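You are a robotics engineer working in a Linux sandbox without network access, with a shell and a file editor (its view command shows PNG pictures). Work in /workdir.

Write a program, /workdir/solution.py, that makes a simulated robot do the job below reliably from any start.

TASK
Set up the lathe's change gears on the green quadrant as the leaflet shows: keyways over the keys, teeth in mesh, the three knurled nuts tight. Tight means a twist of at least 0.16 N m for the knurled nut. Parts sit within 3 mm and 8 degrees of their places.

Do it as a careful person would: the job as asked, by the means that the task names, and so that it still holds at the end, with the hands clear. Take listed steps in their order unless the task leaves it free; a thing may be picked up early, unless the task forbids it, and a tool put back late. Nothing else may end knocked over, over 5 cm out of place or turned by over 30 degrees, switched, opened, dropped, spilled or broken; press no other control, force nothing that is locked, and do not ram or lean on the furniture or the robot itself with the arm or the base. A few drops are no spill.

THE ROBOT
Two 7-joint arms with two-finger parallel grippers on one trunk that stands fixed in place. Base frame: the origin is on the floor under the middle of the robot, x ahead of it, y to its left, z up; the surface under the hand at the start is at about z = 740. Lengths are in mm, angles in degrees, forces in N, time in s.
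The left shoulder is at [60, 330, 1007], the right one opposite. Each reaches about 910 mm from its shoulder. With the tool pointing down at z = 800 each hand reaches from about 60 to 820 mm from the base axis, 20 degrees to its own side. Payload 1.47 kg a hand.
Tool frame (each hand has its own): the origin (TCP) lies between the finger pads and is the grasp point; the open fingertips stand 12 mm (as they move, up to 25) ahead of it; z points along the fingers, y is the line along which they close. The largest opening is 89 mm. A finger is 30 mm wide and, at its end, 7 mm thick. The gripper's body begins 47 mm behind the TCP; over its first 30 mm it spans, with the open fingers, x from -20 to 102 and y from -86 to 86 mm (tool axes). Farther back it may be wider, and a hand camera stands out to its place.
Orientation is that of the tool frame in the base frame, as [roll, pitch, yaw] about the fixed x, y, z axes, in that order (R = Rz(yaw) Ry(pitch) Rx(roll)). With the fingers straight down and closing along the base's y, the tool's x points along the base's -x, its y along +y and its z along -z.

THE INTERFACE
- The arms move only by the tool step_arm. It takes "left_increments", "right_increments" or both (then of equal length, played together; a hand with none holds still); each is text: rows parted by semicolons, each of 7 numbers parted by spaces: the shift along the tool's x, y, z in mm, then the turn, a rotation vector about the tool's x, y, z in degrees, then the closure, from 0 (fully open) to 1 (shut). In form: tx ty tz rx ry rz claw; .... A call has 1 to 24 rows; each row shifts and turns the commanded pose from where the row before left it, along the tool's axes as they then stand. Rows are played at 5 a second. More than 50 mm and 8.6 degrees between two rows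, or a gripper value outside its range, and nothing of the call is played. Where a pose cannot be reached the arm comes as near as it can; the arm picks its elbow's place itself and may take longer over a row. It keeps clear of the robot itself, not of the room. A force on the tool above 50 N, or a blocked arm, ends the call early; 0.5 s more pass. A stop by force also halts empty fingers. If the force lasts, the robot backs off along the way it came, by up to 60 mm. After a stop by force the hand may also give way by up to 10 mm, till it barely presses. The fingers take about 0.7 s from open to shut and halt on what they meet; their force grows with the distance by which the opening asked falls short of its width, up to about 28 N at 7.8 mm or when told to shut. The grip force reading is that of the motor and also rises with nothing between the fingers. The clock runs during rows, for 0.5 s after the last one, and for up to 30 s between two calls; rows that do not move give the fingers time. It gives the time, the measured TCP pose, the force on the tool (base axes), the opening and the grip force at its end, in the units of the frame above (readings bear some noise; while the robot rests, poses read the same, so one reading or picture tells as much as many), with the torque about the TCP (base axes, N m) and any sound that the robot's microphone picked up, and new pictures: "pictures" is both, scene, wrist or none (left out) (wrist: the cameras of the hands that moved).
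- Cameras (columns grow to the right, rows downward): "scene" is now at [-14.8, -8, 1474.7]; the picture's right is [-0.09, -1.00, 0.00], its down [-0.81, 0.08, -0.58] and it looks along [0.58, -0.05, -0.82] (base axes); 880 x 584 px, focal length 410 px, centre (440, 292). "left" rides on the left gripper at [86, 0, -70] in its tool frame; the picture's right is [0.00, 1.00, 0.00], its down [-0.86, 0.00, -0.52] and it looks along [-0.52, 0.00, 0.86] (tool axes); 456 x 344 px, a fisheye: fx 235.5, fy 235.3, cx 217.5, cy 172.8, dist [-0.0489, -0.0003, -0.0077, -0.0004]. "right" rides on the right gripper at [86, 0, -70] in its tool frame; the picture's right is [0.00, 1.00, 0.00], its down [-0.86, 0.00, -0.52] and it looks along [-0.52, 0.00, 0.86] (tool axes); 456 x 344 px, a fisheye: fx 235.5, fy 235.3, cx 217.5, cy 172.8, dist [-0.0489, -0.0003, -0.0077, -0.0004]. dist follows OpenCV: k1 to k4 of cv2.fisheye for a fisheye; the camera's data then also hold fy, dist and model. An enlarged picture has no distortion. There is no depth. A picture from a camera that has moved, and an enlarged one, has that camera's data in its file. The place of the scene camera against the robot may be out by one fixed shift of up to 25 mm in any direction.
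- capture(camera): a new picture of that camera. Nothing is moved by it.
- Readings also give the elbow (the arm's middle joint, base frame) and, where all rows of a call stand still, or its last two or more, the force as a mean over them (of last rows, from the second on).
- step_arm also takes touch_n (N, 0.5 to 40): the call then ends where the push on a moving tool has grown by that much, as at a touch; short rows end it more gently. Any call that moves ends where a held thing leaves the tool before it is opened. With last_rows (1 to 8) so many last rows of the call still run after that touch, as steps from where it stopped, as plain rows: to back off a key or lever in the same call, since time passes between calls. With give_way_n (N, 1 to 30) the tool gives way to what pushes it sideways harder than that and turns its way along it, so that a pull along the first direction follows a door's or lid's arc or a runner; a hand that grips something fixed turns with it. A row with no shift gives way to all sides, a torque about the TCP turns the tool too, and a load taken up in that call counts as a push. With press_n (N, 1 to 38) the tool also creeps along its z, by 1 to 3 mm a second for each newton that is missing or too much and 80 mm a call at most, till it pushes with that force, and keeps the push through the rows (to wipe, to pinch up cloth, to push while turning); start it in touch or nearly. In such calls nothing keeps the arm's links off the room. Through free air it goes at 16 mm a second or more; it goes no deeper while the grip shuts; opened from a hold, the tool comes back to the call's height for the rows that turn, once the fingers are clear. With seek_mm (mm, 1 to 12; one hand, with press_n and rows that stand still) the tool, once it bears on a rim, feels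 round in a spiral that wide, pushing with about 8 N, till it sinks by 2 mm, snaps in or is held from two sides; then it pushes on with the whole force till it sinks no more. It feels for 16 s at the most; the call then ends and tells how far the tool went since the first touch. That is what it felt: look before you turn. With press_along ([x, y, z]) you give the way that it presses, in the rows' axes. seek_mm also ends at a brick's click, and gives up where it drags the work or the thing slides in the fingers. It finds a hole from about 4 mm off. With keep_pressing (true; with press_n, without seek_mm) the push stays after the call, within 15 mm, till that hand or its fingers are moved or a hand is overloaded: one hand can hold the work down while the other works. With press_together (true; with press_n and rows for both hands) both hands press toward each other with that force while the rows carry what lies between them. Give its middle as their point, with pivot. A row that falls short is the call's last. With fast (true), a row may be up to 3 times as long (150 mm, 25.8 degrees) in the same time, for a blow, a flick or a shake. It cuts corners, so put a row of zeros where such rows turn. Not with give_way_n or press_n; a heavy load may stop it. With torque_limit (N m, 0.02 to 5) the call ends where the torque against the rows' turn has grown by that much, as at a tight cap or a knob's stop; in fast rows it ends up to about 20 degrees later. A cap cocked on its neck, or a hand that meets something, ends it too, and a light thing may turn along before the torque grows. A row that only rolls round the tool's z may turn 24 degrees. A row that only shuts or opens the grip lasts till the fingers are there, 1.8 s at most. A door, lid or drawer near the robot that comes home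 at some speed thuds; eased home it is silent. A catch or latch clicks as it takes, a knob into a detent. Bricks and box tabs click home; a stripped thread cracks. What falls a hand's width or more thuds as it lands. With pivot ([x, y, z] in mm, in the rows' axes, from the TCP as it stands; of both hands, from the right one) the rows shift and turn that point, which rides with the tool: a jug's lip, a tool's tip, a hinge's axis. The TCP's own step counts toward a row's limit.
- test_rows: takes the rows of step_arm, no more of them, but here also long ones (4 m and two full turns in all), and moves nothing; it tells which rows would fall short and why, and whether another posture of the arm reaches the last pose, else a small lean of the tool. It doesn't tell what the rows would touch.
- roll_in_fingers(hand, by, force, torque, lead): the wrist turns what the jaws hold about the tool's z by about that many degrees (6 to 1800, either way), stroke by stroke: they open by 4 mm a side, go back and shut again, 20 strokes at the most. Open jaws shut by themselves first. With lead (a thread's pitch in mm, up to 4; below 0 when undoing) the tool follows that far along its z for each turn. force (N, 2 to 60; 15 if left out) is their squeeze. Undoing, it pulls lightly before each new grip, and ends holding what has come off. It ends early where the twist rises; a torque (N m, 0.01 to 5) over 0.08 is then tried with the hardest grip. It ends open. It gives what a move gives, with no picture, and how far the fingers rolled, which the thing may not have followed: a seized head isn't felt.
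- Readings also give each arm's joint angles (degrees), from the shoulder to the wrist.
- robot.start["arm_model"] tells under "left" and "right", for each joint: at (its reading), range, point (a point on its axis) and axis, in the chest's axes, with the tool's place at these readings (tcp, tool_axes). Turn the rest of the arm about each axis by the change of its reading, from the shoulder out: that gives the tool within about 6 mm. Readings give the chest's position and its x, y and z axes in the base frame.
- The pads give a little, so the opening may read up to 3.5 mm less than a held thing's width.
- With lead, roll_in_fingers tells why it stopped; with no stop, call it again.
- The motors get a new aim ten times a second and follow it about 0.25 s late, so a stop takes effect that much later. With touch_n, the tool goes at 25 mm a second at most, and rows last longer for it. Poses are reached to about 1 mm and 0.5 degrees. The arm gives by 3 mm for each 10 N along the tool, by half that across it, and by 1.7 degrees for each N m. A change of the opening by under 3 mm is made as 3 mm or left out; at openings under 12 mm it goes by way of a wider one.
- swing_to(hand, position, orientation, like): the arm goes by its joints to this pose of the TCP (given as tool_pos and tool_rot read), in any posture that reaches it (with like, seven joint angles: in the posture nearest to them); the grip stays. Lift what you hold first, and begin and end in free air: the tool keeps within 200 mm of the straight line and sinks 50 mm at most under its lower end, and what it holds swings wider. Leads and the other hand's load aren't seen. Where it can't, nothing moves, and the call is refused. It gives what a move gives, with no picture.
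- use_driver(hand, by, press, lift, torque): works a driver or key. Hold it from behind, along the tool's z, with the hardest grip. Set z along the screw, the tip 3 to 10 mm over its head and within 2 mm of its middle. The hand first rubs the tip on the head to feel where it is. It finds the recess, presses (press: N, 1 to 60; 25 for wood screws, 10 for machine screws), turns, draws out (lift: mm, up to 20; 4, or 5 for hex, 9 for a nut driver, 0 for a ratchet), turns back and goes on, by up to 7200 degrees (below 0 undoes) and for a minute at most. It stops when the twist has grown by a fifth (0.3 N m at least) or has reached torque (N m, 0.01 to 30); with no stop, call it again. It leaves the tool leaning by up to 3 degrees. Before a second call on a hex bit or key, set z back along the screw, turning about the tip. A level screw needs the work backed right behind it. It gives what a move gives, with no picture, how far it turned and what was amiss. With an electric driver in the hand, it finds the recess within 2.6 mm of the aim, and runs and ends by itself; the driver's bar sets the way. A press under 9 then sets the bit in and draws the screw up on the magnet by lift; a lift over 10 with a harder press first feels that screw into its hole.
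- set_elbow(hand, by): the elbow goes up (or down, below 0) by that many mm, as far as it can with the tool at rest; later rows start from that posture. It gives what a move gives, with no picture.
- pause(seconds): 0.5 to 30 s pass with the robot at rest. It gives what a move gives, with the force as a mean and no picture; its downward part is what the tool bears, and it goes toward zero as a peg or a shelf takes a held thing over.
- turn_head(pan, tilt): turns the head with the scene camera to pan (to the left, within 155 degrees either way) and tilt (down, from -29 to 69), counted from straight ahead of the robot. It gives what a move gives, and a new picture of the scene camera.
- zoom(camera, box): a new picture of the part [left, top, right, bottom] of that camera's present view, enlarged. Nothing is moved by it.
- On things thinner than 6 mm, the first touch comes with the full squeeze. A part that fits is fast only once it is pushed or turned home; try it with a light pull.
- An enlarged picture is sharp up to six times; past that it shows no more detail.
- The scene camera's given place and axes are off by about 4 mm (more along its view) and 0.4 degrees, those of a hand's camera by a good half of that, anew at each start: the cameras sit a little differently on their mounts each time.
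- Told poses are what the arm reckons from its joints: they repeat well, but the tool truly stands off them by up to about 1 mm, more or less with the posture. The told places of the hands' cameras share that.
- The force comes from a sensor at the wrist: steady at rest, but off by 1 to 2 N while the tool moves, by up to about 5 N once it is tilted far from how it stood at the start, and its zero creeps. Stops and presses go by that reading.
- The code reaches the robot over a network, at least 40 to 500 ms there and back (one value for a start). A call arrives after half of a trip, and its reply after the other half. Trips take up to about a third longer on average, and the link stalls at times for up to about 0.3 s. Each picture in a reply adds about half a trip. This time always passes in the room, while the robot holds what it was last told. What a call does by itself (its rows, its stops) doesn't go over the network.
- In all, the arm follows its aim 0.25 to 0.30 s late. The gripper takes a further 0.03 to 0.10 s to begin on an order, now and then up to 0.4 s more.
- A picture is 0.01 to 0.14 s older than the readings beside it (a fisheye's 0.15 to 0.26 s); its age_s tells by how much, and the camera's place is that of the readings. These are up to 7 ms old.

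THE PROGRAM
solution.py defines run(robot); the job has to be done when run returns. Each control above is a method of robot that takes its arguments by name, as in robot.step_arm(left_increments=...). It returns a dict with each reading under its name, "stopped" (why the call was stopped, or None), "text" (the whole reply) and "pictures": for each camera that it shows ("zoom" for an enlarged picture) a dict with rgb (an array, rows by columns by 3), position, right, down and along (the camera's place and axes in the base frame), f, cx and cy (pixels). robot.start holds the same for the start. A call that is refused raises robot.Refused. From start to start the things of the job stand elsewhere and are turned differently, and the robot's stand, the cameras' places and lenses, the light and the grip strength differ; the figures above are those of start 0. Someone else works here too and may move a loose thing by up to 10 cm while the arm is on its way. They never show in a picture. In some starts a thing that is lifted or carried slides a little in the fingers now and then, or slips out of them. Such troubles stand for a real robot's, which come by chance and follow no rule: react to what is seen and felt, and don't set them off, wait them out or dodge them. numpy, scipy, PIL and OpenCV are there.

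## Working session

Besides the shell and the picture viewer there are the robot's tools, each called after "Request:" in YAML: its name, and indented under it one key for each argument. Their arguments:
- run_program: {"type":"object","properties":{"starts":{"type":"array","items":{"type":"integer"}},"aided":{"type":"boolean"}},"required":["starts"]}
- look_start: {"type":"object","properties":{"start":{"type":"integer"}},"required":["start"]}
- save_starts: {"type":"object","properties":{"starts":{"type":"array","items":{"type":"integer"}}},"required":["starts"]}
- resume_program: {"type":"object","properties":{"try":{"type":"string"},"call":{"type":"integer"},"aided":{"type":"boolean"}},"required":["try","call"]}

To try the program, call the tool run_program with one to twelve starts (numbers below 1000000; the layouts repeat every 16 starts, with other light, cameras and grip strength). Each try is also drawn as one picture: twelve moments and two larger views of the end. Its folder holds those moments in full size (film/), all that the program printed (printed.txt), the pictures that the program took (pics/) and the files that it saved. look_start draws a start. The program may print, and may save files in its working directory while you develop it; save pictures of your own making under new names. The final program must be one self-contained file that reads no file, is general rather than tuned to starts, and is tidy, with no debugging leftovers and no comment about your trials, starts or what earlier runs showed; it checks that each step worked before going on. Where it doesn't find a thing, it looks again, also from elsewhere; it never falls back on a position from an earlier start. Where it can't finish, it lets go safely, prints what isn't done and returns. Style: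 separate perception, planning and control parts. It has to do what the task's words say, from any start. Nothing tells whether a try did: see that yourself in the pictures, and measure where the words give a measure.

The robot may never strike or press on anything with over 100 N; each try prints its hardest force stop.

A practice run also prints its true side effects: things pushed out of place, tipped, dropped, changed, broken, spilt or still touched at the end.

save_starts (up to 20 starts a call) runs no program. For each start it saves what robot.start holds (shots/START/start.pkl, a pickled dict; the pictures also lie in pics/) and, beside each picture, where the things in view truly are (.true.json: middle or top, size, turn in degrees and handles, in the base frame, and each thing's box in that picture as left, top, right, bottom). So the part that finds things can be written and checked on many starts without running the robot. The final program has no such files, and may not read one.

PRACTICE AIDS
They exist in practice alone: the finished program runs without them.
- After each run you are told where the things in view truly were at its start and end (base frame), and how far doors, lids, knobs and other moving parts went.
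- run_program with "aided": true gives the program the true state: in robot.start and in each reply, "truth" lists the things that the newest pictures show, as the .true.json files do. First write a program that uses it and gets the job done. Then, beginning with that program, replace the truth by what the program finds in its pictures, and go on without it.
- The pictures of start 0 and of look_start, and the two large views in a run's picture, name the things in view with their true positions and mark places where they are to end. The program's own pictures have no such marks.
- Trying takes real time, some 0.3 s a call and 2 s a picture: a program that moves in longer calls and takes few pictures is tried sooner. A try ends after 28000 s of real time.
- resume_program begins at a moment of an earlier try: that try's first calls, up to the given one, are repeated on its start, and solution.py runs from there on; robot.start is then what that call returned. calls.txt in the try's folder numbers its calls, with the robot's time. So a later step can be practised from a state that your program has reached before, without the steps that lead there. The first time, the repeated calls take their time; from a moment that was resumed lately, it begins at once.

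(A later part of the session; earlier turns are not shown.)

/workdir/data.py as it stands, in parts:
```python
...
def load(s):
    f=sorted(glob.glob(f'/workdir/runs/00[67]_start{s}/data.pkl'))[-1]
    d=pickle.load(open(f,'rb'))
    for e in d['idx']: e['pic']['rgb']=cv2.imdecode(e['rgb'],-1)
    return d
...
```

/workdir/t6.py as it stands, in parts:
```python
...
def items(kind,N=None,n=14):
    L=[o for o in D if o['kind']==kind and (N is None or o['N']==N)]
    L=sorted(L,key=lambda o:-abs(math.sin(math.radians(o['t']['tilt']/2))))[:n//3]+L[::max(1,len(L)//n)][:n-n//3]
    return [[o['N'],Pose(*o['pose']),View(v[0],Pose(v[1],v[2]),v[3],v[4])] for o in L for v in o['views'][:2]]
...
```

```bash
cd /workdir && cat tr.py lib.py t16.py collect1.py data.py t9.py t13.py
```

```text
import sys
for f in 'a_head b_measures c_geometry d_fit e_shapes h_chain'.split(): exec(open('/workdir/src/%s.py'%f).read())
import pickle
np.set_printoptions(precision=2,suppress=True,linewidth=200)
GE={n:gear_shape(n) for n in (16,20,24,27)}
FING=lambda w: np.interp(w,[0,18,31,44,62,88.8],[24,24.9,24.7,23.5,20.5,12.2])
class Arm:
    def __init__(s,robot,side):
        s.robot,s.side=robot,side; s.chain=Chain(robot.start,side); s.last=robot.start; s.aim=s.pose; s.closure=max(0,1-s.width/88.8) if s.width<80 else 0
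        s.lens=pickle.load(open('/workdir/shots/0/start.pkl','rb'))['pictures'][side] if side not in robot.start['pictures'] else robot.start['pictures'][side]
        s.mount=Pose(np.array([86,0,-70.]),Rotation.from_matrix(np.array([[0,1,0],[-.8565,0,-.5163],[-.5163,0,.8565]]).T).as_matrix()); s.fix=Pose(np.zeros(3))
    @property
    def pose(s): return Pose(np.array(s.last[s.side+'_tool_pos']),Rotation.from_euler('xyz',s.last[s.side+'_tool_rot'],degrees=True).as_matrix())
    @property
    def width(s): return s.last[s.side+'_grip_width']
    def st(s,tag):
        l=s.last;h=s.side; print('  ',tag,'t',l['time'],'aim',s.aim.p,'p',l[h+'_tool_pos'],'F',l[h+'_wrist_force'],'M',l[h+'_moment'],'w',l[h+'_grip_width'],l[h+'_grasp_force'],l['stopped'] or '',flush=True)
    def call(s,name,**k):
        r=getattr(s.robot,name)(**k); s.last=r; return r
    def play(s,rows,**k):
        for i in range(0,len(rows),24):
            r=s.call('step_arm',**{s.side+'_increments':';'.join(' '.join('%.4f'%v for v in x) for x in rows[i:i+24])},**k)
            if r['stopped']: break
        return r
    def move(s,*stops,step=30,rest=1,**k):
        rows=[];at=s.aim; first=at
        for to in stops:
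            rv=turn_vector(at.R.T@to.R); n=max(1,math.ceil(max(np.linalg.norm(to.p-at.p)/step,np.linalg.norm(rv)/8)))
            rows+=[[*((at.R@turn_by(rv*i/n)).T@(to.p-at.p)/n),*(rv/n),s.closure] for i in range(n)]; at=to
        r=s.play(rows+[[0]*6+[s.closure]]*rest,**k); s.aim=at
        if r['stopped']:
            u=unit(at.p-first.p); s.aim=Pose(first.p+u*(u@(s.pose.p-first.p)),at.R) if 'touch_n' in k else s.pose
            print('   STOP',r['stopped'])
        return r
    def grip(s,w):
        s.closure=min(1,max(0,1-w/88.8)); return s.play([[0]*6+[s.closure]])
    def swing(s,pose):
        q=s.chain.solve(pose)
        s.call('swing_to',hand=s.side,position=[float(v) for v in pose.p],orientation=[float(v) for v in Rotation.from_matrix(pose.R).as_euler('xyz',degrees=True)],like=[float(v) for v in q]); s.aim=pose
        s.play([[0]*6+[s.closure]])
    def look(s,P,span):
        q=(s.pose@s.mount@s.fix).local(P); r=math.hypot(*q[:2]); t=math.atan2(r,q[2]); L=s.lens
        u=np.array([L['cx'],L['cy']])+L['f']*t*(1+L['dist'][0]*t*t)*q[:2]/r; w=max(38,L['f']*span/np.linalg.norm(q)); h=w*344/456
        r=s.robot.zoom(camera=s.side,box=[float(v) for v in(u[0]-w,u[1]-h,u[0]+w,u[1]+h)]); p=r['pictures']['zoom']; s.truth=r.get('truth')
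        v=View.of(p,told_camera(p)@s.fix); v.tool=told_camera(p)@s.mount.inverse()
        return v
def draw(shape,pose,view,im=None,k=2,col=(255,0,255)):
    if im is None: im=cv2.resize(view.rgb,None,fx=k,fy=k,interpolation=cv2.INTER_CUBIC)
    for u in shape.edges(pose,view)[1]: cv2.circle(im,tuple(np.rint((u+.5)*k-.5).astype(int)),1,col,-1)
    return im
def save(name,im): cv2.imwrite(name+'.png',im[...,::-1])
def calibrate(a,q):
    obs=[]
    for hd,off,z in ((180,[20,0],845),(270,[20,0],845),(90,[20,0],845),(180,[20,0],950)) if a.side=='right' else ((180,[0,0],845),(270,[20,30],845),(90,[20,-30],845),(180,[0,0],950)):
        R=pointing_down(hd); a.swing(Pose(np.r_[q[:2],z]-R@[*off,0],R)); v=a.look(np.r_[q[:2],790],60)
        for dy in (43.25,0,-44.25):
            g=np.array([q[0],q[1]+dy,800])
            if not v.inside(v.project(g),25): continue
            f=refine(STUD,search(STUD,[Pose(g-34*Z)],v,9,keep=1,grain=0.35)[0],[v],(5,5,.01,.1,.1,.1),which='round',start=0.6)
            if f.quality>0.3: obs.append((v,dy,v.project(f.pose.p+34*Z)))
    def res(x):
        r=[]
        for v,dy,u in obs:
            cam=v.camera@Pose(x[:3],turn_by(x[3:6])); P=np.r_[x[6:8],800]+dy*level(90+x[8]); qq=cam.local(P); r+=list((v.centre+v.f*qq[:2]/qq[2]-u)/v.scale(P)/0.15)
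        return np.r_[r,x[:3]/3,x[3:6]/0.3]
    o=optimize.least_squares(res,np.r_[np.zeros(6),q[:2],0],loss='soft_l1'); x=o.x; a.fix=Pose(x[:3],turn_by(x[3:6]))
    print('cal',a.side,len(obs),x,'max %.2f'%(abs(o.fun[:-6]).max()*.15))
    a.studs=[np.r_[x[6:8],766]+dy*level(90+x[8]) for dy in(43.25,0,-44.25)]
def resumed(robot,side,closure=1):
    if 'arm_model' not in robot.start: robot.start['arm_model']=pickle.load(open('/workdir/shots/0/start.pkl','rb'))['arm_model']
    a=Arm(robot,side); a.closure=closure; return a
def screens(a,v): v.screens=[(v.tool@Pose(np.array([0,sg*(a.width/2+7),FING(a.width)-30])),np.array([15.5,6.5,30.5])) for sg in(1,-1)]
import glob,pickle,sys,time
for f in sorted(glob.glob('/workdir/src/*.py')): exec(compile(open(f).read(),f,'exec'))
np.set_printoptions(precision=2,suppress=True,linewidth=200)
KIND={'keyed bush':BUSH,'knurled nut':NUT,'small steel gear':STEEL_GEAR,'large iron gear':IRON_GEAR,'white nylon gear':WHITE_GEAR,'blue nylon gear':BLUE_GEAR,'spacer collar':COLLAR}
def draw(shape,pose,view,im=None,k=2,col=(255,0,255)):
    if im is None: im=cv2.resize(view.rgb,None,fx=k,fy=k,interpolation=cv2.INTER_CUBIC)
    for u in shape.edges(pose,view)[1]: cv2.circle(im,tuple(np.rint((u+.5)*k-.5).astype(int)),1,col,-1)
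    return im
def save(name,im): cv2.imwrite(name+'.png',im[...,::-1])
def mosaic(d,k=4.5):
    sc=[e for e in d['idx'] if e['tag']=='scene'][0]['pic']; T=[e['pic'] for e in d['idx'] if e['tag']=='tile']
    f=sc['f']*k; c=np.array([sc['cx'],sc['cy']])*k; size=(int(880*k),int(584*k)); out=cv2.resize(sc['rgb'],size,interpolation=cv2.INTER_CUBIC); base=out.copy()
    for t in T:
        s=f/t['f']; M=np.array([[s,0,c[0]-.5-s*(t['cx']-.5)],[0,s,c[1]-.5-s*(t['cy']-.5)]])
        g=cv2.warpAffine(base,M,(880,584),flags=cv2.WARP_INVERSE_MAP).mean((0,1))/t['rgb'].mean((0,1))
        cv2.warpAffine(np.clip(t['rgb']*g,0,255).astype(np.uint8),M,size,out,cv2.INTER_LINEAR,cv2.BORDER_TRANSPARENT)
    return View(out,told_camera(sc),f,c-.5),View.of(sc)
def mosaic(d):
    w=View.of([e for e in d['idx'] if e['tag']=='scene'][0]['pic']); return stitch(w,[View.of(e['pic']) for e in d['idx'] if e['tag']=='tile']),w
exec(open('lib.py').read())
import json; FLIP=len(sys.argv)>2
def truth_part(t):
    k=KIND[t['name']]; tilt=t.get('tilt',0)
    R=turn(Z,t['yaw']-90) if tilt<4 or tilt>176 and 0 else turn(Z,t['yaw']-90)@turn(Y,tilt)
    return Part(k,k.shape.centred(np.array(t['centre'],float),R))
def bench_of(s):
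    T=json.load(open(sorted(glob.glob(f'shots/{s}/pics/*scene.true.json'))[0])); T=T if isinstance(T,list) else T.get('things',T)
    q=[t for t in T if t['name']=='gear quadrant'][0]['centre']; B=Bench(Pose(np.array([q[0]+25,q[1],754.]),turn(Z,180)))
    for t in T:
        if 4<t.get('tilt',0)<176 and t['name'] in KIND and (level(t['yaw']-90)[0]>0)!=((t['centre'][0]>q[0])!=FLIP): t['yaw']+=180
    B.loose=[truth_part(t) for t in T if t['name'] in KIND]
    for p in B.loose:
        if p.pose.tilt<4: p.pose.p[2]=B.floor(p.pose.p)
    l=([t for t in T if 'leaflet' in t['name']]+[dict(centre=[q[0]+25+205,q[1],873],yaw=-90)])[0]; L=Pose(np.array(l['centre'],float),turn(Z,l['yaw']+90)).local(np.dstack([MAP_CELLS,np.zeros(MAP_SIZE)]))
    B.leaflet=((abs(L[...,1])<230)*np.clip(2.1*(L[...,0]+68),0,270)).astype(np.float32)
    B.clutter=np.clip(1.3*(112-np.linalg.norm(MAP_CELLS-(B.board.p[:2]+[-31,-402]),axis=-1)),0,135).astype(np.float32)
    st=pickle.load(open(f'shots/{s}/start.pkl','rb')); return B,{h:Chain(st,h) for h in('left','right')}
if __name__=='__main__':
  for s in eval(sys.argv[1]):
    B,C=bench_of(s); out=[]; t0=time.time()
    for step in STEPS:
        part=[p for p in B.loose if p.kind is step.kind][0]; staged=False; txt=step.kind.name[:2]
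        for it in range(5):
            room=Room(B.heights(part)); seat=Pose(np.r_[B.studs[step.stud].p[:2],ENTRY_FOOT.get(step.kind,RING_ENTRY_FOOT)],turn(Z,wanted_heading(B,step)))
            h=choose_side(C,part.middle,seat.p)
            looks=plan_looks(C[h],Room(B.heights()),part.middle,[(30,-60,80),(30,60,80)])
            if not looks: txt+=' NOLOOK'
            elif looks[0].tilt<179: txt+=' L%d/%d'%(looks[0].heading,180-looks[0].tilt)
            m=plan_mount(C[h],room,part,seat) if part.upright else None
            if m:
                g,e=m; txt+=' %s%d'%(h[0],round(g.pose.heading))+(' x%d'%g.held.middle[0] if g.held.middle[0].round() else '')+(' m%d'%g.margin if g.margin<4 else '')
                goal=sight_pose(e@g.held.pose.inverse(),g.held)
            else:
                m=plan_shift(C[h],room,part,free_spots(B,room,part.middle),staged)
                if not m: txt+=' FAIL'; break
                g,goal=m; new=g.held.moved(goal); lean=lambda p:round(math.degrees(math.asin(p.R[2,0])))
                txt+=' [%s%d/%d w%d m%d>%d/%d t%d]'%(h[0],round(g.pose.heading),lean(g.pose),g.width,g.margin,round(goal.heading),lean(goal),new.pose.tilt)
            if looks and not plan_route(C[h],C[h].solve(looks[1]),Room(B.heights()),looks[1],g.pose,carried_points(g.opening)): txt+=' NOWAY1'
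            if not plan_route(C[h],C[h].solve(g.pose),room,g.pose,goal,carried_points(g.opening,g.held)): txt+=' NOWAY2'
            if not txt.rstrip(' NOWAY12').endswith(']'): break
            rest=min(step.kind.rests,key=lambda r:abs(r-new.pose.tilt)); R=turn(Z,bearing(new.pose.axis))@turn(Y,rest) if rest else turn(Z,new.pose.heading)
            part.pose=step.kind.shape.centred(np.r_[new.middle[:2],740+step.kind.shape.depth(R)],R); staged=True
        B.loose.remove(part); B.done.append(step); B.studs[step.stud]=Pose(B.studs[step.stud].p,seat.R); out+=[txt] if len(txt)>9 else []
    print(s,'%.0fs'%(time.time()-t0),'|'.join(out),flush=True)
import sys; sys.path.insert(0,'/workdir')
from dev import *
import json
def run(robot):
    sys.stdout=open('log.txt','w')
    d=D(robot); idx=[]; truth=list(robot.start['truth']); K={h:Kin(robot.start,h) for h in('left','right')}
    def sw(h,p,R):
        r=swing(d,h,p,R)
        if r: d.play(h,[[0]*7])
        return r
    def note(tag,h,z,**k):
        idx.append(dict(tag=tag,hand=h,pic={a:b for a,b in z.items() if a!='rgb'},pose=d.pose(h),n=len(idx),rgb=z['rgb'],**k))
    def park(h): sw(h,[400,370 if h=='left' else -370,1060],down(90 if h=='left' else -90))
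    park('left'); park('right')
    r=d.call('turn_head',pan=-3,tilt=52); sc=r['pictures']['scene']; note('scene','right',sc); truth=r['truth']+[t for t in truth if t['name']=='gear quadrant']
    q=np.array([t for t in truth if t['name']=='gear quadrant'][0]['centre'])
    for dx in (-95,125):
        for dy in (-260,-20,220):
            pts=[[q[0]+dx+a,q[1]+dy+b,750] for a in(-130,130) for b in(-140,140)]
            u=project(sc,pts); b=[*u.min(0),*u.max(0)]
            r=d.call('zoom',camera='scene',box=[float(v) for v in b]); note('tile','right',r['pictures']['zoom'])
    def ok(h,p,R):
        qq,e=K[h].ik(p,R); return e<1 and abs(qq[6])<170 and qq[3]>33
    for h in ('left','right'):
        for yaw,off,z in ((0,[20,0],845),(90,[20,0],845),(-90,[20,0],845),(0,[20,0],950)) if h=='right' else ((0,[0,0],845),(90,[20,30],845),(-90,[20,-30],845),(0,[0,0],950)):
            R=down(yaw); p=np.array([q[0],q[1],z])-R@[off[0],off[1],0]
            if not ok(h,p,R): print('skip',h,yaw); continue
            if sw(h,p,R): note('studs',h,d.zoom(h,[q[0],q[1],790],w=210 if z<900 else 130))
        for t in truth:
            if t['name'] not in('keyed bush','knurled nut') and not (t['name'].endswith('gear') and robot.start['time']==0 and q[1]==-20): continue
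            c=np.array(t['centre'])
            if (c[1]>q[1]/2)!=(h=='left'): continue
            for side in (-35,35):
                done=False
                for back,tilt in ((-10,0),(30,0),(40,-12),(60,-20)):
                    for yaw in (0,40,90) if h=='left' else (0,-40,-90):
                        R=down(yaw,tilt); p=np.array([c[0]-back,c[1],845])+R@[0,side,0]
                        if not done and ok(h,p,R) and sw(h,p,R):
                            done=True; note('part',h,d.zoom(h,c,w=90 if t['size'][0]<30 else 120),thing=t)
        park(h)
    import cv2
    for e in idx: e['rgb']=cv2.imencode('.png',e['rgb'])[1]
    pickle.dump(dict(idx=idx,truth=truth,start={k:v for k,v in robot.start.items() if k!='pictures'}),open('data.pkl','wb'))
import pickle,glob,cv2,numpy as np
def load(s):
    f=sorted(glob.glob(f'/workdir/runs/00[67]_start{s}/data.pkl'))[-1]
    d=pickle.load(open(f,'rb'))
    for e in d['idx']: e['pic']['rgb']=cv2.imdecode(e['rgb'],-1)
    return d
def starts(): return sorted(int(f.split('start')[1].split('/')[0]) for f in glob.glob('/workdir/runs/00[67]_start*/data.pkl'))
exec(open('lib.py').read())
from data import *
from sheet import sheet
ims=[]
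for s in starts():
    d=load(s); v,w=mosaic(d); q=np.array([t for t in d['truth'] if t['name']=='gear quadrant'][0]['centre']); t0=time.time()
    b=find_board(w); f=fit_board(v,b); true=Pose(np.array([q[0]+25,q[1],754]),turn(Z,180)); v=v.moved(true@f.pose.inverse()); B=Bench(true)
    B.map_table(v); t1=time.time(); B.loose=find_parts(v,B,list(KIND.values())); out=[];bad=[]
    T=[t for t in d['truth'] if t['name'] in KIND]
    for p in B.loose:
        m=[t for t in T if KIND[t['name']] is p.kind and np.linalg.norm(p.middle-t['centre'])<22]
        if m: T.remove(m[0]); out.append('%s%.0f e%.0f%s'%(p.kind.name[:2],100*p.score,np.linalg.norm(p.middle-m[0]['centre']),'' if abs(p.pose.tilt-m[0]['tilt'])<15 else ' TILT%.0f/%d'%(p.pose.tilt,m[0]['tilt'])))
        else: bad.append('%s %.2f %s'%(p.kind.name[:2],p.score,B.board.local(p.middle)[:2].round()))
    print(s,'t %.1f %.1f'%(t1-t0,time.time()-t1),'|'.join(out),'\n    FALSE',bad,'MISSED',[(t['name'],t['centre']) for t in T])
    ims.append((cv2.applyColorMap(np.clip((B.heights()-740)*2.4+10*B.table,0,255).astype(np.uint8),cv2.COLORMAP_TURBO))[::-1,::-1,::-1])
sheet(ims[:6],'my/a.png',3,0.3)
exec(open('lib.py').read())
from data import *
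rng=np.random.default_rng(0)
for s in starts():
    d=load(s); q=np.array([t for t in d['truth'] if t['name']=='gear quadrant'][0]['centre']); B=Bench(Pose(np.array([q[0]+25,q[1],754]),turn(Z,180)))
    E=[e for e in d['idx'] if e['tag']=='part']; out=[]; t0=time.time()
    for a,b in zip(E,E[1:]):
        if a['thing'] is not b['thing']: continue
        t=a['thing']; k=KIND[t['name']]; c=np.array(t['centre']); g=c+np.r_[rng.uniform(-12,12,2),0]
        p=inspect(k,[View.of(a['pic']),View.of(b['pic'])],g,B.floors(g,22))
        if not p: out.append('NONE %s t%d'%(k.name,t['tilt'])); continue
        out.append('%s q%.0f e%.0f t%.0f/%d%s'%(k.name[:2],100*p.score,np.linalg.norm(p.middle-c),p.pose.tilt,t['tilt'],'' if k is NUT or t['tilt']>5 else ' h%.0f'%wrap(p.pose.heading-t['yaw']+90)))
    print(s,'%.0fs'%(time.time()-t0),' | '.join(out))
```

View /workdir/start0/pics/000_scene.png

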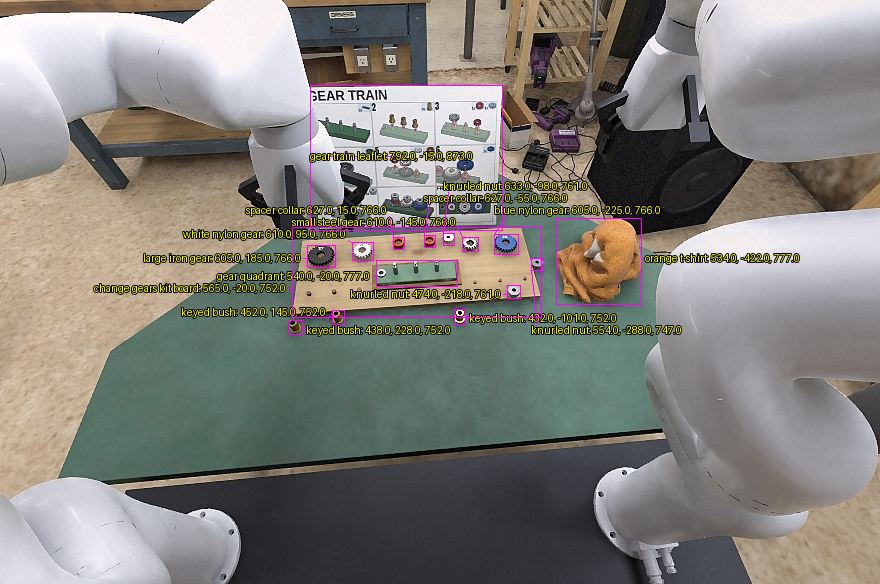

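```bash
cd /workdir && ls runs; ls runs/01* | head -80; cat solution.py; cat sheet.py
```

```text
002_start3
003_start0
004_start3
005_start3
006_start16
006_start18
006_start19
006_start21
006_start23
006_start24
006_start25
006_start26
006_start28
006_start29
006_start30
006_start31
007_start18
007_start19
007_start23
007_start28
007_start29
007_start31
008_start0
009_start0
010_start0
011_start0
012_start0
013_start0
014_start0
015_start0
runs/010_start0:
calls.txt
film
film.png
leaf0.png
leaf1.png
leaf2.png
log.txt
pics
printed.txt
solution.py
x1.png

runs/011_start0:
calls.txt
film
film.png
k0.png
k1.png
k10.png
k11.png
k2.png
k3.png
k4.png
k5.png
k6.png
k7.png
k8.png
k9.png
log.txt
pics
printed.txt
solution.py

runs/012_start0:
calls.txt
film
film.png
log.txt
pics
printed.txt
solution.py
x1.png
x2.png
x3.png
x4.png

runs/013_start0:
calls.txt
film
film.png
log.txt
pics
printed.txt
solution.py
x1.png
x3.png
x4.png

runs/014_start0:
film
film.png
pics
printed.txt
solution.py

runs/015_start0:
calls.txt
film
film.png
g0.pkl
g1.pkl
g2.pkl
g3.pkl
log.txt
pics
printed.txt
solution.py
import sys; exec(open('/workdir/tr.py').read())
def run(robot):
    sys.stdout=open('log.txt','w',buffering=1)
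    l=Arm(robot,'left'); l.swing(Pose(np.array([400,370,1060.]),pointing_down(270)))
    a=Arm(robot,'right'); sc=robot.turn_head(pan=-3,tilt=52)['pictures']['scene']; cam=told_camera(sc); P=np.array([480,-30,880.])
    d=unit(P-cam.p); n=0
    for face,w in (('x',88),('x',44),('x',18),('y',18)):
        z=np.array([0,1,-.25]); z=unit(z-d*(z@d))
        if face=='x': x=-d; y=np.cross(z,x)
        else: x=np.cross(d,z); x*=np.sign(x[2]); y=np.cross(z,x)
        pose=Pose(P,np.array([x,y,z]).T)
        if n in(0,3): a.swing(pose)
        a.grip(w); pose=a.pose; v=View.of(sc); u=v.project(pose.apply([[i,j,k] for i in(-60,110) for j in(-90,90) for k in(-260,30)] if n in(0,3) else [[0,j,k] for j in(-70,70) for k in(-90,30)]))
        v=View.of(robot.zoom(camera='scene',box=[float(t) for t in(*u.min(0),*u.max(0))])['pictures']['zoom'])
        pickle.dump((v.rgb,v.camera.p,v.camera.R,v.f,v.centre,pose.p,pose.R,a.width),open('g%d.pkl'%n,'wb')); n+=1
import sys
from PIL import Image
def sheet(files,out,cols=2,scale=1.0):
    ims=[Image.open(f).convert('RGB') if isinstance(f,str) else Image.fromarray(f) for f in files]
    ims=[i.resize((int(i.width*scale),int(i.height*scale)),Image.LANCZOS) if scale!=1 else i for i in ims]
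    w=max(i.width for i in ims);h=max(i.height for i in ims)
    W=Image.new('RGB',(w*cols,h*((len(ims)+cols-1)//cols)))
    for k,i in enumerate(ims): W.paste(i,((k%cols)*w,(k//cols)*h))
    W.save(out)
if __name__=='__main__':
    sheet(sys.argv[4:],sys.argv[1],int(sys.argv[2]),float(sys.argv[3]))
```

```bash
cd /workdir && python3 -c "
import pickle
s=pickle.load(open('shots/0/start.pkl','rb'))
for k,v in s.items():
    if k=='pictures':
        for c,p in v.items(): print(c,{a:b for a,b in p.items() if a!='rgb'})
    elif k not in('text',): print(k,v)
"
```

```text
stopped None
time 0.0
left_tool_pos [446.9, 120.8, 1021.2]
left_tool_rot [180.0, 0.0, 180.0]
left_wrist_force [0.0, 0.0, 0.0]
left_moment [0.0, 0.0, 0.0]
left_grip_width 88.7
left_grasp_force 0.0
left_joint angles [41.9, -7.6, -12.7, 116.0, -1.8, 71.4, -150.1]
left_elbow [77.2, 329.9, 1304.0]
right_tool_pos [502.1, -364.5, 1078.1]
right_tool_rot [180.0, 0.0, 180.0]
right_wrist_force [0.0, 0.0, 0.0]
right_moment [0.0, 0.0, 0.0]
right_grip_width 88.7
right_grasp_force 0.1
right_joint angles [-87.3, -25.5, 67.3, 105.2, 23.5, 85.6, 155.9]
right_elbow [103.0, -220.0, 1280.0]
chest position [0.0, -0.1, 1006.7]
chest axes [[1.0, -0.0002, 0.0], [0.0002, 1.0, 0.0], [0.0, 0.0, 1.0]]
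head pan, tilt [-5.3, 54.6]
scene {'position': array([ -14.8,   -8. , 1474.7]), 'right': array([-0.0923, -0.9957,  0.    ]), 'down': array([-0.812 ,  0.0753, -0.5787]), 'along': array([ 0.5762, -0.0534, -0.8155]), 'f': 410.4, 'cx': 440.0, 'cy': 292.0, 'age_s': 0.111}
right {'position': array([ 416.8, -364.1, 1148.2]), 'right': array([ 7.e-04,  1.e+00, -6.e-04]), 'down': array([ 8.564e-01, -3.000e-04,  5.164e-01]), 'along': array([ 5.164e-01, -8.000e-04, -8.564e-01]), 'f': 235.5, 'cx': 217.5, 'cy': 172.8, 'fy': 235.3, 'dist': array([-0.0489, -0.0003, -0.0077, -0.0004]), 'model': 'fisheye', 'age_s': 0.203}
left {'position': array([ 361. ,  119.8, 1091.9]), 'right': array([ 8.e-04,  1.e+00, -4.e-04]), 'down': array([ 8.566e-01, -5.000e-04,  5.160e-01]), 'along': array([ 5.160e-01, -6.000e-04, -8.566e-01]), 'f': 235.5, 'cx': 217.5, 'cy': 172.8, 'fy': 235.3, 'dist': array([-0.0489, -0.0003, -0.0077, -0.0004]), 'model': 'fisheye', 'age_s': 0.214}
arm_model {'left': {'at': [41.94, -7.56, -12.74, 116.03, -1.77, 71.36, -150.13], 'range': [[-175.0, 175.0], [-116.0, 118.0], [-175.0, 175.0], [-3.0, 181.0], [-175.0, 175.0], [-95.0, 178.0], [-175.0, 175.0]], 'point': [[60.0, 330.0, 0.0], [60.0, 330.0, 0.0], [31.3, 355.8, 290.5], [76.8, 330.4, 297.2], [380.9, 158.6, 261.1], [380.9, 158.6, 261.1], [446.8, 120.8, 164.1]], 'axis': [[0.0, 0.0, -1.0], [0.6683, 0.7439, 0.0], [0.0979, -0.0879, -0.9913], [0.4892, 0.8717, -0.029], [-0.8217, 0.4718, 0.3197], [0.498, 0.8672, 0.0002], [0.0001, -0.0002, 1.0]], 'slides': [False, False, False, False, False, False, False], 'tcp': [446.8, 120.8, 14.3], 'tool_axes': [[-1.0, -0.0001, 0.0001], [-0.0001, 1.0, 0.0002], [-0.0001, 0.0002, -1.0]]}, 'right': {'at': [-87.3, -25.54, 67.26, 105.22, 23.5, 85.63, 155.89], 'range': [[-175.0, 175.0], [-116.0, 118.0],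 [-175.0, 175.0], [-3.0, 181.0], [-175.0, 175.0], [-95.0, 178.0], [-175.0, 175.0]], 'point': [[60.0, -330.0, 0.0], [60.0, -330.0, 0.0], [54.0, -203.8, 264.4], [103.3, -219.8, 273.1], [432.5, -333.3, 318.0], [432.5, -333.3, 318.0], [501.9, -364.4, 221.0]], 'axis': [[0.0, 0.0, 1.0], [0.9989, 0.0471, 0.0], [-0.0203, 0.4307, 0.9023], [0.3469, 0.8494, -0.3976], [0.9101, -0.4073, -0.076], [0.4085, 0.9128, 0.0], [0.0002, -0.0001, -1.0]], 'slides': [False, False, False, False, False, False, False], 'tcp': [502.0, -364.4, 71.2], 'tool_axes': [[-1.0, -0.0001, -0.0002], [-0.0001, 1.0, -0.0001], [0.0002, -0.0001, -1.0]]}}
```

```bash
cd /workdir && for r in 010 011 013; do echo "== $r"; cat runs/${r}_start0/solution.py | cut -c1-260; done; echo; cut -c1-230 runs/013_start0/log.txt | head -70
```

```text
== 010
import sys; exec(open('/workdir/tr.py').read())
def run(robot):
    sys.stdout=open('log.txt','w',buffering=1)
    print([k for k in robot.start])
    if 'right_tool_pos' not in robot.start or 'arm_model' not in robot.start:
        s0=pickle.load(open('/workdir/shots/0/start.pkl','rb')); robot.start.update({k:v for k,v in robot.step_arm(right_increments='0 0 0 0 0 0 1').items()}); robot.start['arm_model']=s0['arm_model']
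    a=Arm(robot,'right'); a.aim=Pose(np.array([540.29,23.34,838.24]),pointing_down(90)); a.closure=1; a.fix=Pose(np.array([-1.51,.16,3.03]),turn_by([-.17,0,0]))
    a.move(a.aim.shifted(-Z*18),step=6,rest=2)
    for k in range(22):
        a.move(a.aim.shifted(-Z*(1 if k<12 else 1.5)),rest=3); l=a.last
        print('foot %.1f'%(a.aim.p[2]-26.24),l['right_tool_pos'],l['right_tool_rot'],l['right_mean force'],l['right_moment'],l['right_grip_width'],l.get('sound',''))
        if l['right_mean force'][2]>30: break
    v=a.look(np.array([540,23,785]),30); save('x1',v.rgb); print([u for u in a.truth if abs(u['centre'][0]-540)<5 and abs(u['centre'][1]-23)<5])
    a.grip(46); a.move(a.aim.shifted(Z*70)); a.grip(88)
    for k,(y,z) in enumerate(((-20,930),(-150,930),(-150,860))):
        d=(z-740)*.51
        a.swing(Pose(np.array([650+d,y,z]),pointing_down(180,-30))); save('leaf%d'%k,a.look(np.array([712+d,y,z]),50).rgb)
== 011
import sys; exec(open('/workdir/tr.py').read())
def run(robot):
    sys.stdout=open('log.txt','w',buffering=1)
    a=resumed(robot,'right'); a.aim=Pose(np.array([540.29,23.34,838.24]),pointing_down(90)); a.fix=Pose(np.array([-1.51,.16,3.03]),turn_by([-.17,0,0]))
    sh=GE[16]; held=a.aim.inverse()@Pose(np.array([540.29,23.34,812]),turn(Z,180)); bush=Pose(np.array([540,23,768.]),turn(Z,180))
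    for k,(dx,dy,mode) in enumerate([(-.6,0,0),(-.6,0,0),(-1.1,0,0),(-.2,0,0),(-.6,.7,0),(-.6,-.7,0),(.2,0,0),(-1.6,0,0),(-.6,1.3,0),(.7,0,1),(.7,0,2),(-.6,1.3,1)]):
        a.move(Pose(bush.p+[0,-12,46],turn(Z,180))@held.inverse(),step=12,rest=2)
        v=a.look(bush.p+[0,-3,38],34); screens(a,v)
        f=refine(sh,v.tool@held,[v],(2,2,2,3,3,5)); h=v.tool.inverse()@f.pose; d=h.p-held.p; held=h
        g=refine(BUSH,bush,[v],(2,2,.01,.01,.01,5),others=[(sh,f.pose)]); bush=g.pose; save('k%d'%k,draw(BUSH,bush,v,draw(sh,f.pose,v)))
        print(k,dx,dy,mode,'held',d,'tilt %.1f q %.2f'%(f.pose.tilt,f.quality),'bush',bush.p,'hd %.1f q %.2f'%(bush.heading%360,g.quality))
        goal=lambda z:Pose(np.r_[bush.p[:2]+[dx,dy],z],bush.R)@held.inverse()
        a.move(goal(812),goal(798),step=8,rest=2); e=goal(798).p-a.pose.p; e[2]=0
        a.move(goal(794).shifted(e),step=2,rest=2); print('    err',e,'then',goal(794).p-a.pose.p)
        if mode==0: a.move(goal(769).shifted(e),step=2.5,touch_n=6)
        else:
            a.move(goal(769).shifted(e),step=2.5,touch_n=3); print('    touch %.1f'%(a.pose@held).p[2])
            r=a.play([[0]*6+[1]]*(20 if mode==1 else 3),**(dict(press_n=7,give_way_n=1.5) if mode==1 else dict(press_n=9,seek_mm=2))); a.aim=a.pose; print({k:v for k,v in r.items() if not k.startswith(('left','right','chest','text','truth'))})
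        print('    foot',(a.pose@held).p-[*bush.p[:2],0],a.last['right_wrist_force'],a.last['time'])
        a.move(Pose(np.r_[a.aim.p[:2],840],a.aim.R),step=4,touch_n=8)
== 013
import sys; exec(open('/workdir/tr.py').read())
def run(robot):
    sys.stdout=open('log.txt','w',buffering=1)
    a=resumed(robot,'right'); a.aim=Pose(np.array([540.29,23.34,838.24]),pointing_down(90)); a.fix=Pose(np.array([-1.51,.16,3.03]),turn_by([-.17,0,0]))
    def pr(off,tag=''):
        l=a.last; print(tag,l['time'],'foot %.1f'%(a.pose.p[2]-off),l['right_tool_pos'][:2],l['right_tool_rot'],l['right_wrist_force'],l['right_moment'],l['right_grip_width'],l['stopped'],{k:v for k,v in l.items() if not k.startswith(('left','right','chest','t
    def tr(n):
        v=a.look(np.array([540,23,785]),26); save(n,v.rgb); print([(u['centre'],u['yaw'],u['tilt']) for u in a.truth if abs(u['centre'][0]-540)<5 and abs(u['centre'][1]-23)<5])
    a.move(a.aim.shifted([-.9,0,-18]),step=6,rest=2)
    a.move(a.aim.shifted(-Z*8),step=2,touch_n=3); pr(26.24,'touch')
    for f in (6,9,11):
        a.play([[0]*6+[1]]*12,press_n=f,give_way_n=1); pr(26.24,f)
    a.play([[0]*6+[1]]*3); pr(26.24,'still'); a.aim=a.pose
    tr('x1'); a.grip(46); pr(26.24,'open'); a.move(Pose(np.array([540,23.3,835]),a.aim.R)); a.grip(22); a.swing(Pose(np.array([540,23.3,835]),pointing_down(170)))
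    a.move(a.aim.shifted(-Z*30),step=3,touch_n=3); pr(34.9,'touch')
    for f in (10,15,20,25,30,35,38):
        a.play([[0]*6+[a.closure]]*12,press_n=f,give_way_n=1); pr(34.9,f)
    a.play([[0]*6+[a.closure]]*3); pr(34.9,'still'); a.aim=a.pose
    tr('x3'); a.move(a.aim.shifted(Z*50)); pr(34.9,'up'); print(a.aim.p); tr('x4')

   STOP stopped in row 5 (right hand): the force on the tool changed by as much as was asked; the commanded pose now lies on the row's line, as far along as the tool got
touch 178.7 foot 787.9 [539.7, 23.5] [179.7, 0.0, 90.6] [0.3, 0.0, 0.1] [0.04, 0.01, 0.0] 36.0 stopped in row 5 (right hand): the force on the tool changed by as much as was asked; the commanded pose now lies on the row's line, as
6 181.9 foot 787.8 [540.0, 23.6] [179.5, -0.1, 90.6] [0.2, 0.0, 5.5] [-0.03, 0.1, 0.0] 36.0 None {}
9 185.2 foot 787.8 [540.0, 23.6] [179.5, 0.0, 90.6] [0.1, 0.1, 8.9] [0.01, 0.02, 0.0] 36.0 None {}
11 188.5 foot 787.7 [540.0, 23.7] [179.5, 0.0, 90.6] [-0.6, -0.4, 10.4] [-0.01, 0.04, -0.01] 36.0 None {}
still 190.0 foot 787.7 [540.0, 23.7] [179.5, 0.0, 90.6] [-0.1, -0.5, 10.4] [0.01, 0.1, 0.0] 36.0 None {}
[([540.0, 23.0, 780.0], -90.0, 0), ([540.0, 23.0, 793.0], -89.0, 0)]
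open 192.5 foot 787.7 [539.7, 23.4] [179.5, 0.0, 90.6] [0.5, -0.1, -0.1] [0.01, 0.08, 0.0] 45.9 None {}
   STOP stopped in row 6 (right hand): the force on the tool changed by as much as was asked; the commanded pose now lies on the row's line, as far along as the tool got
touch 200.5 foot 787.9 [540.4, 23.6] [-179.9, -0.1, 170.0] [0.4, -0.2, 0.4] [0.0, 0.09, 0.0] 22.0 stopped in row 6 (right hand): the force on the tool changed by as much as was asked; the commanded pose now lies on the row's line,
10 203.7 foot 787.5 [540.9, 23.8] [179.8, 0.3, 170.0] [-0.6, -0.4, 10.0] [-0.03, 0.09, -0.01] 22.0 None {}
15 206.9 foot 786.2 [541.3, 24.1] [179.5, 0.2, 170.0] [0.6, -0.8, 14.7] [0.0, 0.09, 0.0] 22.3 None {}
20 210.1 foot 783.9 [541.3, 24.3] [179.7, 0.2, 170.0] [0.2, -0.8, 20.0] [0.0, 0.13, 0.0] 22.9 None {}
25 213.3 foot 771.0 [541.2, 23.9] [179.6, 0.2, 170.0] [-0.4, -0.4, 21.6] [0.01, 0.15, 0.0] 22.9 None {}
30 216.6 foot 771.0 [541.2, 23.3] [-179.9, 0.2, 170.0] [0.3, -0.5, 30.4] [0.0, 0.11, -0.03] 19.5 None {}
35 219.7 foot 771.0 [541.1, 22.9] [179.9, 0.1, 170.0] [1.2, 0.2, 35.5] [0.14, 0.06, -0.01] 20.1 None {}
38 223.0 foot 771.0 [541.1, 22.9] [179.9, 0.2, 170.0] [1.2, -0.3, 38.2] [0.05, 0.06, 0.01] 20.1 None {}
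still 224.4 foot 771.0 [541.0, 22.9] [179.9, 0.2, 170.0] [1.5, -0.6, 38.2] [0.11, 0.1, 0.01] 20.1 None {}
[([540.0, 23.0, 780.0], -90.0, 0), ([540.0, 24.0, 776.0], -89.0, 0)]
   STOP stopped in row 3 (right hand): the held thing left the tool; the commanded pose is now the measured one
up 226.4 foot 790.3 [531.3, 19.7] [-179.1, -1.3, 170.3] [1.4, 1.7, -0.7] [0.04, 0.06, 0.0] 23.6 stopped in row 3 (right hand): the held thing left the tool; the commanded pose is now the measured one {}
[531.3  19.7 825.2]
[([540.0, 22.0, 791.0], -34.0, 3), ([540.0, 23.0, 787.0], -34.0, 3)]
```

```bash
cd /workdir && for r in 008 009; do echo "== $r"; cat runs/${r}_start0/solution.py | cut -c1-260; done; echo; cut -c1-200 runs/008_start0/log.txt | head -60; cat runs/005_start3/solution.py | cut -c1-220
```

```text
== 008
import sys; exec(open('/workdir/tr.py').read())
def run(robot):
    sys.stdout=open('log.txt','w',buffering=1)
    T=robot.start['truth']; q=np.array([t for t in T if t['name']=='gear quadrant'][0]['centre'])
    A={h:Arm(robot,h) for h in('left','right')}
    def park(a): a.swing(Pose(np.array([400,370 if a.side=='left' else -370,1060.]),pointing_down(270 if a.side=='left' else 90)))
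    for a in A.values(): park(a)
    n=[0]
    def put(a,t,shape,stud,z,heading,gz,wopen,hd):
        n[0]+=1; tag='%02d'%n[0]; print(tag,t['name'],t['centre'])
        c=np.array(t['centre']); p=Pose(np.r_[c[:2],t['foot_top_z'][0]],turn(Z,t['yaw']-90))
        R=pointing_down(hd if hd is not None else p.heading); wide=2*(shape.radius if shape is not BUSH else 8)
        a.grip(88); a.swing(Pose(np.r_[c[:2],850],R))
        a.move(Pose(p.p+Z*(shape.height+48),R)); v=a.look(c,shape.radius+9)
        f=refine(shape,search(shape,[p],v,4,'all',1)[0],[v],(5,5,.01,.01,.01,4 if shape is not NUT else .01)); save(tag+'a',draw(shape,f.pose,v)); print('   seen',f.pose.p-p.p,'hd %.1f q %.2f'%(wrap(f.pose.heading-p.heading),f.quality))
        p=f.pose; a.grip(wide+wopen); g=Pose(p.p+Z*(gz+FING(wide)),R); a.move(g,step=15); a.st('down'); a.grip(0); a.st('shut')
        held=g.inverse()@p; a.move(g.shifted(Z*(812-p.p[2])),step=15); a.st('up')
        def inhand(k):
            v=a.look((a.pose@held).apply(shape.middle),shape.radius+7); 
            v.screens=[(v.tool@Pose(np.array([0,sg*(a.width/2+7),FING(a.width)-30])),np.array([15.5,6.5,30.5])) for sg in(1,-1)]
            f=refine(shape,v.tool@held,[v],(2,2,1,3,3,5 if shape is not NUT else .01)); h=v.tool.inverse()@f.pose; save(tag+k,draw(shape,f.pose,v))
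            print('   held',h.p-held.p,turn_vector(h.R@held.R.T),'q %.2f'%f.quality); return h
        held=inhand('b')
        if shape is NUT: held=Pose(held.p,np.diag([1.,-1,-1]))
        goal=Pose(np.r_[a.studs[stud][:2],812],turn(Z,heading)); tool=goal@held.inverse()
        if abs(wrap(tool.heading-a.aim.heading))>40: a.move(a.aim.shifted(Z*60)); a.swing(tool.shifted(Z*60))
        a.move(tool,step=25); held2=inhand('c')
        v=a.look(a.studs[stud]+30*Z,14); f=refine(STUD,Pose(a.studs[stud]),[v],(3,3,.01,.01,.01,.01)); save(tag+'d',draw(STUD,f.pose,v)); print('   stud',f.pose.p-a.studs[stud],'q %.2f'%f.quality)
        a.st('above')
        if shape is not NUT:
            a.move(tool.shifted(Z*(z-812-2)),step=5,touch_n=6); a.st('in'); print('   short by %.2f'%((a.pose@held).p[2]-z))
            a.play([[0]*6+[1]]*3); a.st('rest')
        else:
            r=a.move(tool.shifted(Z*(z-812-2)),step=3,touch_n=4); a.st('in'); print('   short by %.2f'%((a.pose@held).p[2]-z))
            for k in range(3):
                r=a.call('roll_in_fingers',hand=a.side,by=1800,force=15,torque=0.25,lead=1.25); a.aim=a.pose; a.st('rolled'); print(r['text'][:400].replace('\n',' | ')); print({k:v for k,v in r.items() if not k.startswith(('left','right','chest','text','truth'
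                if r['stopped']: break
        a.grip(wide+9); a.st('open'); a.move(Pose(np.r_[a.aim.p[:2],850],a.aim.R),step=20); a.grip(88)
        v=a.look(np.r_[q[:2],785],65); save(tag+'e',v.rgb)
        for u in a.truth:
            if abs(u['centre'][0]-q[0])<6 and abs(u['centre'][1]-a.studs[stud][1])<6 and u['name']==t['name']: print('   truth',u['centre'],u['yaw'],u['tilt'],u['foot_top_z'])
    N=lambda s:[t for t in T if t['name'].startswith(s)]
    L,Rr=A['left'],A['right']
    calibrate(Rr,q); Rr.swing(Pose(np.array([q[0]+60,q[1]-140,860]),pointing_down(180,45))); save('leaf',Rr.look(np.array([q[0]+180,q[1]-130,790]),55).rgb); park(Rr); calibrate(L,q)
    B=N('keyed')
    put(L,B[0],BUSH,0,766,180,8,16,None); put(L,B[1],BUSH,1,766,180,8,16,None); park(L); put(Rr,B[2],BUSH,2,766,180,8,16,None)
    put(Rr,N('small')[0],GE[16],0,769,180,2,10,90); put(Rr,N('spacer')[1],COLLAR,2,769,180,2,10,90); park(Rr)
    put(L,N('large')[0],GE[27],1,769,180,2,10,270); put(L,N('spacer')[0],COLLAR,0,779,180,2,10,270); put(L,N('white')[0],GE[20],1,779,180,2,10,270); park(L)
    put(Rr,N('blue')[0],GE[24],2,779,180,2,10,90)
    for k,t in enumerate(N('knurled')): put(Rr,t,NUT,k,791,180,7,10,180)
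    park(Rr)
== 009
import sys; exec(open('/workdir/tr.py').read())
def run(robot):
    sys.stdout=open('log.txt','w',buffering=1)
    T=robot.start['truth']; q=np.array([t for t in T if t['name']=='gear quadrant'][0]['centre'])
    A={h:Arm(robot,h) for h in('left','right')}
    def park(a): a.swing(Pose(np.array([400,370 if a.side=='left' else -370,1060.]),pointing_down(270 if a.side=='left' else 90)))
    for a in A.values(): park(a)
    n=[0]
    def put(a,t,shape,stud,z,heading,gz,wopen,hd):
        n[0]+=1; tag='%02d'%n[0]; print(tag,t['name'],t['centre'])
        c=np.array(t['centre']); p=Pose(np.r_[c[:2],t['foot_top_z'][0]],turn(Z,t['yaw']-90))
        R=pointing_down(hd if hd is not None else p.heading); wide=2*(shape.radius if shape is not BUSH else 8)
        a.grip(88); a.swing(Pose(np.r_[c[:2],850],R))
        a.move(Pose(p.p+Z*(shape.height+48),R)); v=a.look(c,shape.radius+9)
        f=refine(shape,search(shape,[p],v,4,'all',1)[0],[v],(5,5,.01,.01,.01,4 if shape is not NUT else .01)); save(tag+'a',draw(shape,f.pose,v)); print('   seen',f.pose.p-p.p,'hd %.1f q %.2f'%(wrap(f.pose.heading-p.heading),f.quality))
        p=f.pose; a.grip(wide+wopen); g=Pose(p.p+Z*(gz+FING(wide)),R); a.move(g,step=15); a.st('down'); a.grip(0); a.st('shut')
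        held=g.inverse()@p; a.move(g.shifted(Z*(812-p.p[2])),step=15); a.st('up')
        def inhand(k):
            v=a.look((a.pose@held).apply(shape.middle),shape.radius+7); 
            v.screens=[(v.tool@Pose(np.array([0,sg*(a.width/2+7),FING(a.width)-30])),np.array([15.5,6.5,30.5])) for sg in(1,-1)]
            f=refine(shape,v.tool@held,[v],(2,2,1,3,3,5 if shape is not NUT else .01)); h=v.tool.inverse()@f.pose; save(tag+k,draw(shape,f.pose,v))
            print('   held',h.p-held.p,turn_vector(h.R@held.R.T),'q %.2f'%f.quality); return h
        held=inhand('b')
        if shape is NUT: held=Pose(held.p,np.diag([1.,-1,-1]))
        goal=Pose(np.r_[a.studs[stud][:2],812],turn(Z,heading)); tool=goal@held.inverse()
        if abs(wrap(tool.heading-a.aim.heading))>40: a.move(a.aim.shifted(Z*60)); a.swing(tool.shifted(Z*60))
        a.move(tool,step=25); held2=inhand('c')
        v=a.look(a.studs[stud]+30*Z,14); f=refine(STUD,Pose(a.studs[stud]),[v],(3,3,.01,.01,.01,.01)); save(tag+'d',draw(STUD,f.pose,v)); print('   stud',f.pose.p-a.studs[stud],'q %.2f'%f.quality)
        a.st('above')
        if shape is not NUT:
            a.move(tool.shifted(Z*(z-812-2)),step=5,touch_n=6); a.st('in'); print('   short by %.2f'%((a.pose@held).p[2]-z))
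            a.play([[0]*6+[1]]*3); a.st('rest')
        else:
            r=a.move(tool.shifted(Z*(z-812-2)),step=3,touch_n=4); a.st('in'); print('   short by %.2f'%((a.pose@held).p[2]-z))
            for k in range(3):
                r=a.call('roll_in_fingers',hand=a.side,by=1800,force=15,torque=0.25,lead=1.25); a.aim=a.pose; a.st('rolled'); print(r['text'][:400].replace('\n',' | ')); print({k:v for k,v in r.items() if not k.startswith(('left','right','chest','text','truth'
                if r['stopped']: break
        a.grip(wide+9); a.st('open'); a.move(Pose(np.r_[a.aim.p[:2],850],a.aim.R),step=20); a.grip(88)
        v=a.look(np.r_[q[:2],785],65); save(tag+'e',v.rgb)
        for u in a.truth:
            if abs(u['centre'][0]-q[0])<6 and abs(u['centre'][1]-a.studs[stud][1])<6 and u['name']==t['name']: print('   truth',u['centre'],u['yaw'],u['tilt'],u['foot_top_z'])
    N=lambda s:[t for t in T if t['name'].startswith(s)]
    L,Rr=A['left'],A['right']
    calibrate(Rr,q); Rr.swing(Pose(np.array([q[0]+110,q[1]-130,830]),pointing_down(180,-25))); save('leaf',Rr.look(np.array([q[0]+190,q[1]-130,785]),60).rgb); park(Rr); calibrate(L,q)
    B=N('keyed')
    put(L,B[0],BUSH,0,766,180,8,16,None); put(L,B[1],BUSH,1,766,180,8,16,None); park(L); put(Rr,B[2],BUSH,2,766,180,8,16,None)
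    put(Rr,N('small')[0],GE[16],0,769,180,2,10,90); put(Rr,N('spacer')[1],COLLAR,2,769,180,2,10,90); park(Rr)
    put(L,N('large')[0],GE[27],1,769,180,2,10,270); put(L,N('spacer')[0],COLLAR,0,779,180,2,10,270); put(L,N('white')[0],GE[20],1,779,180,2,10,270); park(L)
    put(Rr,N('blue')[0],GE[24],2,779,180,2,10,90)
    for k,t in enumerate(N('knurled')): put(Rr,t,NUT,k,791,180,7,10,180)
    park(Rr)

cal right 12 [ -2.28   0.17   3.03  -0.19   0.29   0.19 540.4  -19.61  -0.29] max 0.14
import sys; sys.path.insert(0,'/workdir')
from dev import *
def run(robot):
    d=D(robot); h='right'
    swing(d,'left',[400,260,1020],down(40))
    P=np.array([590.,-20,850])
    swing(d,h,P,down(0))
    def show(tag):
        p,R=d.pose(h); print('%-22s'%tag,'t %.1f'%d.last['time'],(p-P).round(1),Ro.from_matrix(R@down(0).T).as_rotvec(degrees=True).round(1))
    def inc(v,n=1,**k):
        global P
        v=np.array(v,float); d.play(h,[list(down(0).T@v/n)+[0,0,0,0]]*n,**k); return v
    show('swing')
    for i in range(2): P+=inc([0,0,0]); show('zero')
    d.call('pause',seconds=1); show('pause')
    for v,n in [([0,0,20],1),([0,0,0],1),([0,0,0],3),([0,0,-20],1),([0,0,-0.2],1),([0,0,-0.2],1),([0,0.5,0],1),([0,0.5,0],1),([0,-0.5,0],1),([0,-0.5,0],1),([.5,0,0],1),([-.5,0,0],1),([2,0,0],1),([-2,0,0],1),([0,2,0],1),(
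        P+=inc(v,n); show(str(v)+'/%d'%n)
    for i in range(3):
        P+=inc([0,0,-15],10,touch_n=5); show('touch down')
        P+=inc([0,0,15],1); show('up')
    for i in range(3):
        d.play(h,[[0,0,15,0,0,0,0]]*2+[[0]*7]*3); P+=[0,0,-30]; show('down+3 zero')
        d.play(h,[[0,0,-15,0,0,0,0]]*2+[[0]*7]*3); P+=[0,0,30]; show('up+3 zero')
    for i in range(8):
        P+=inc([0,0,-3],1); show('down3')
```

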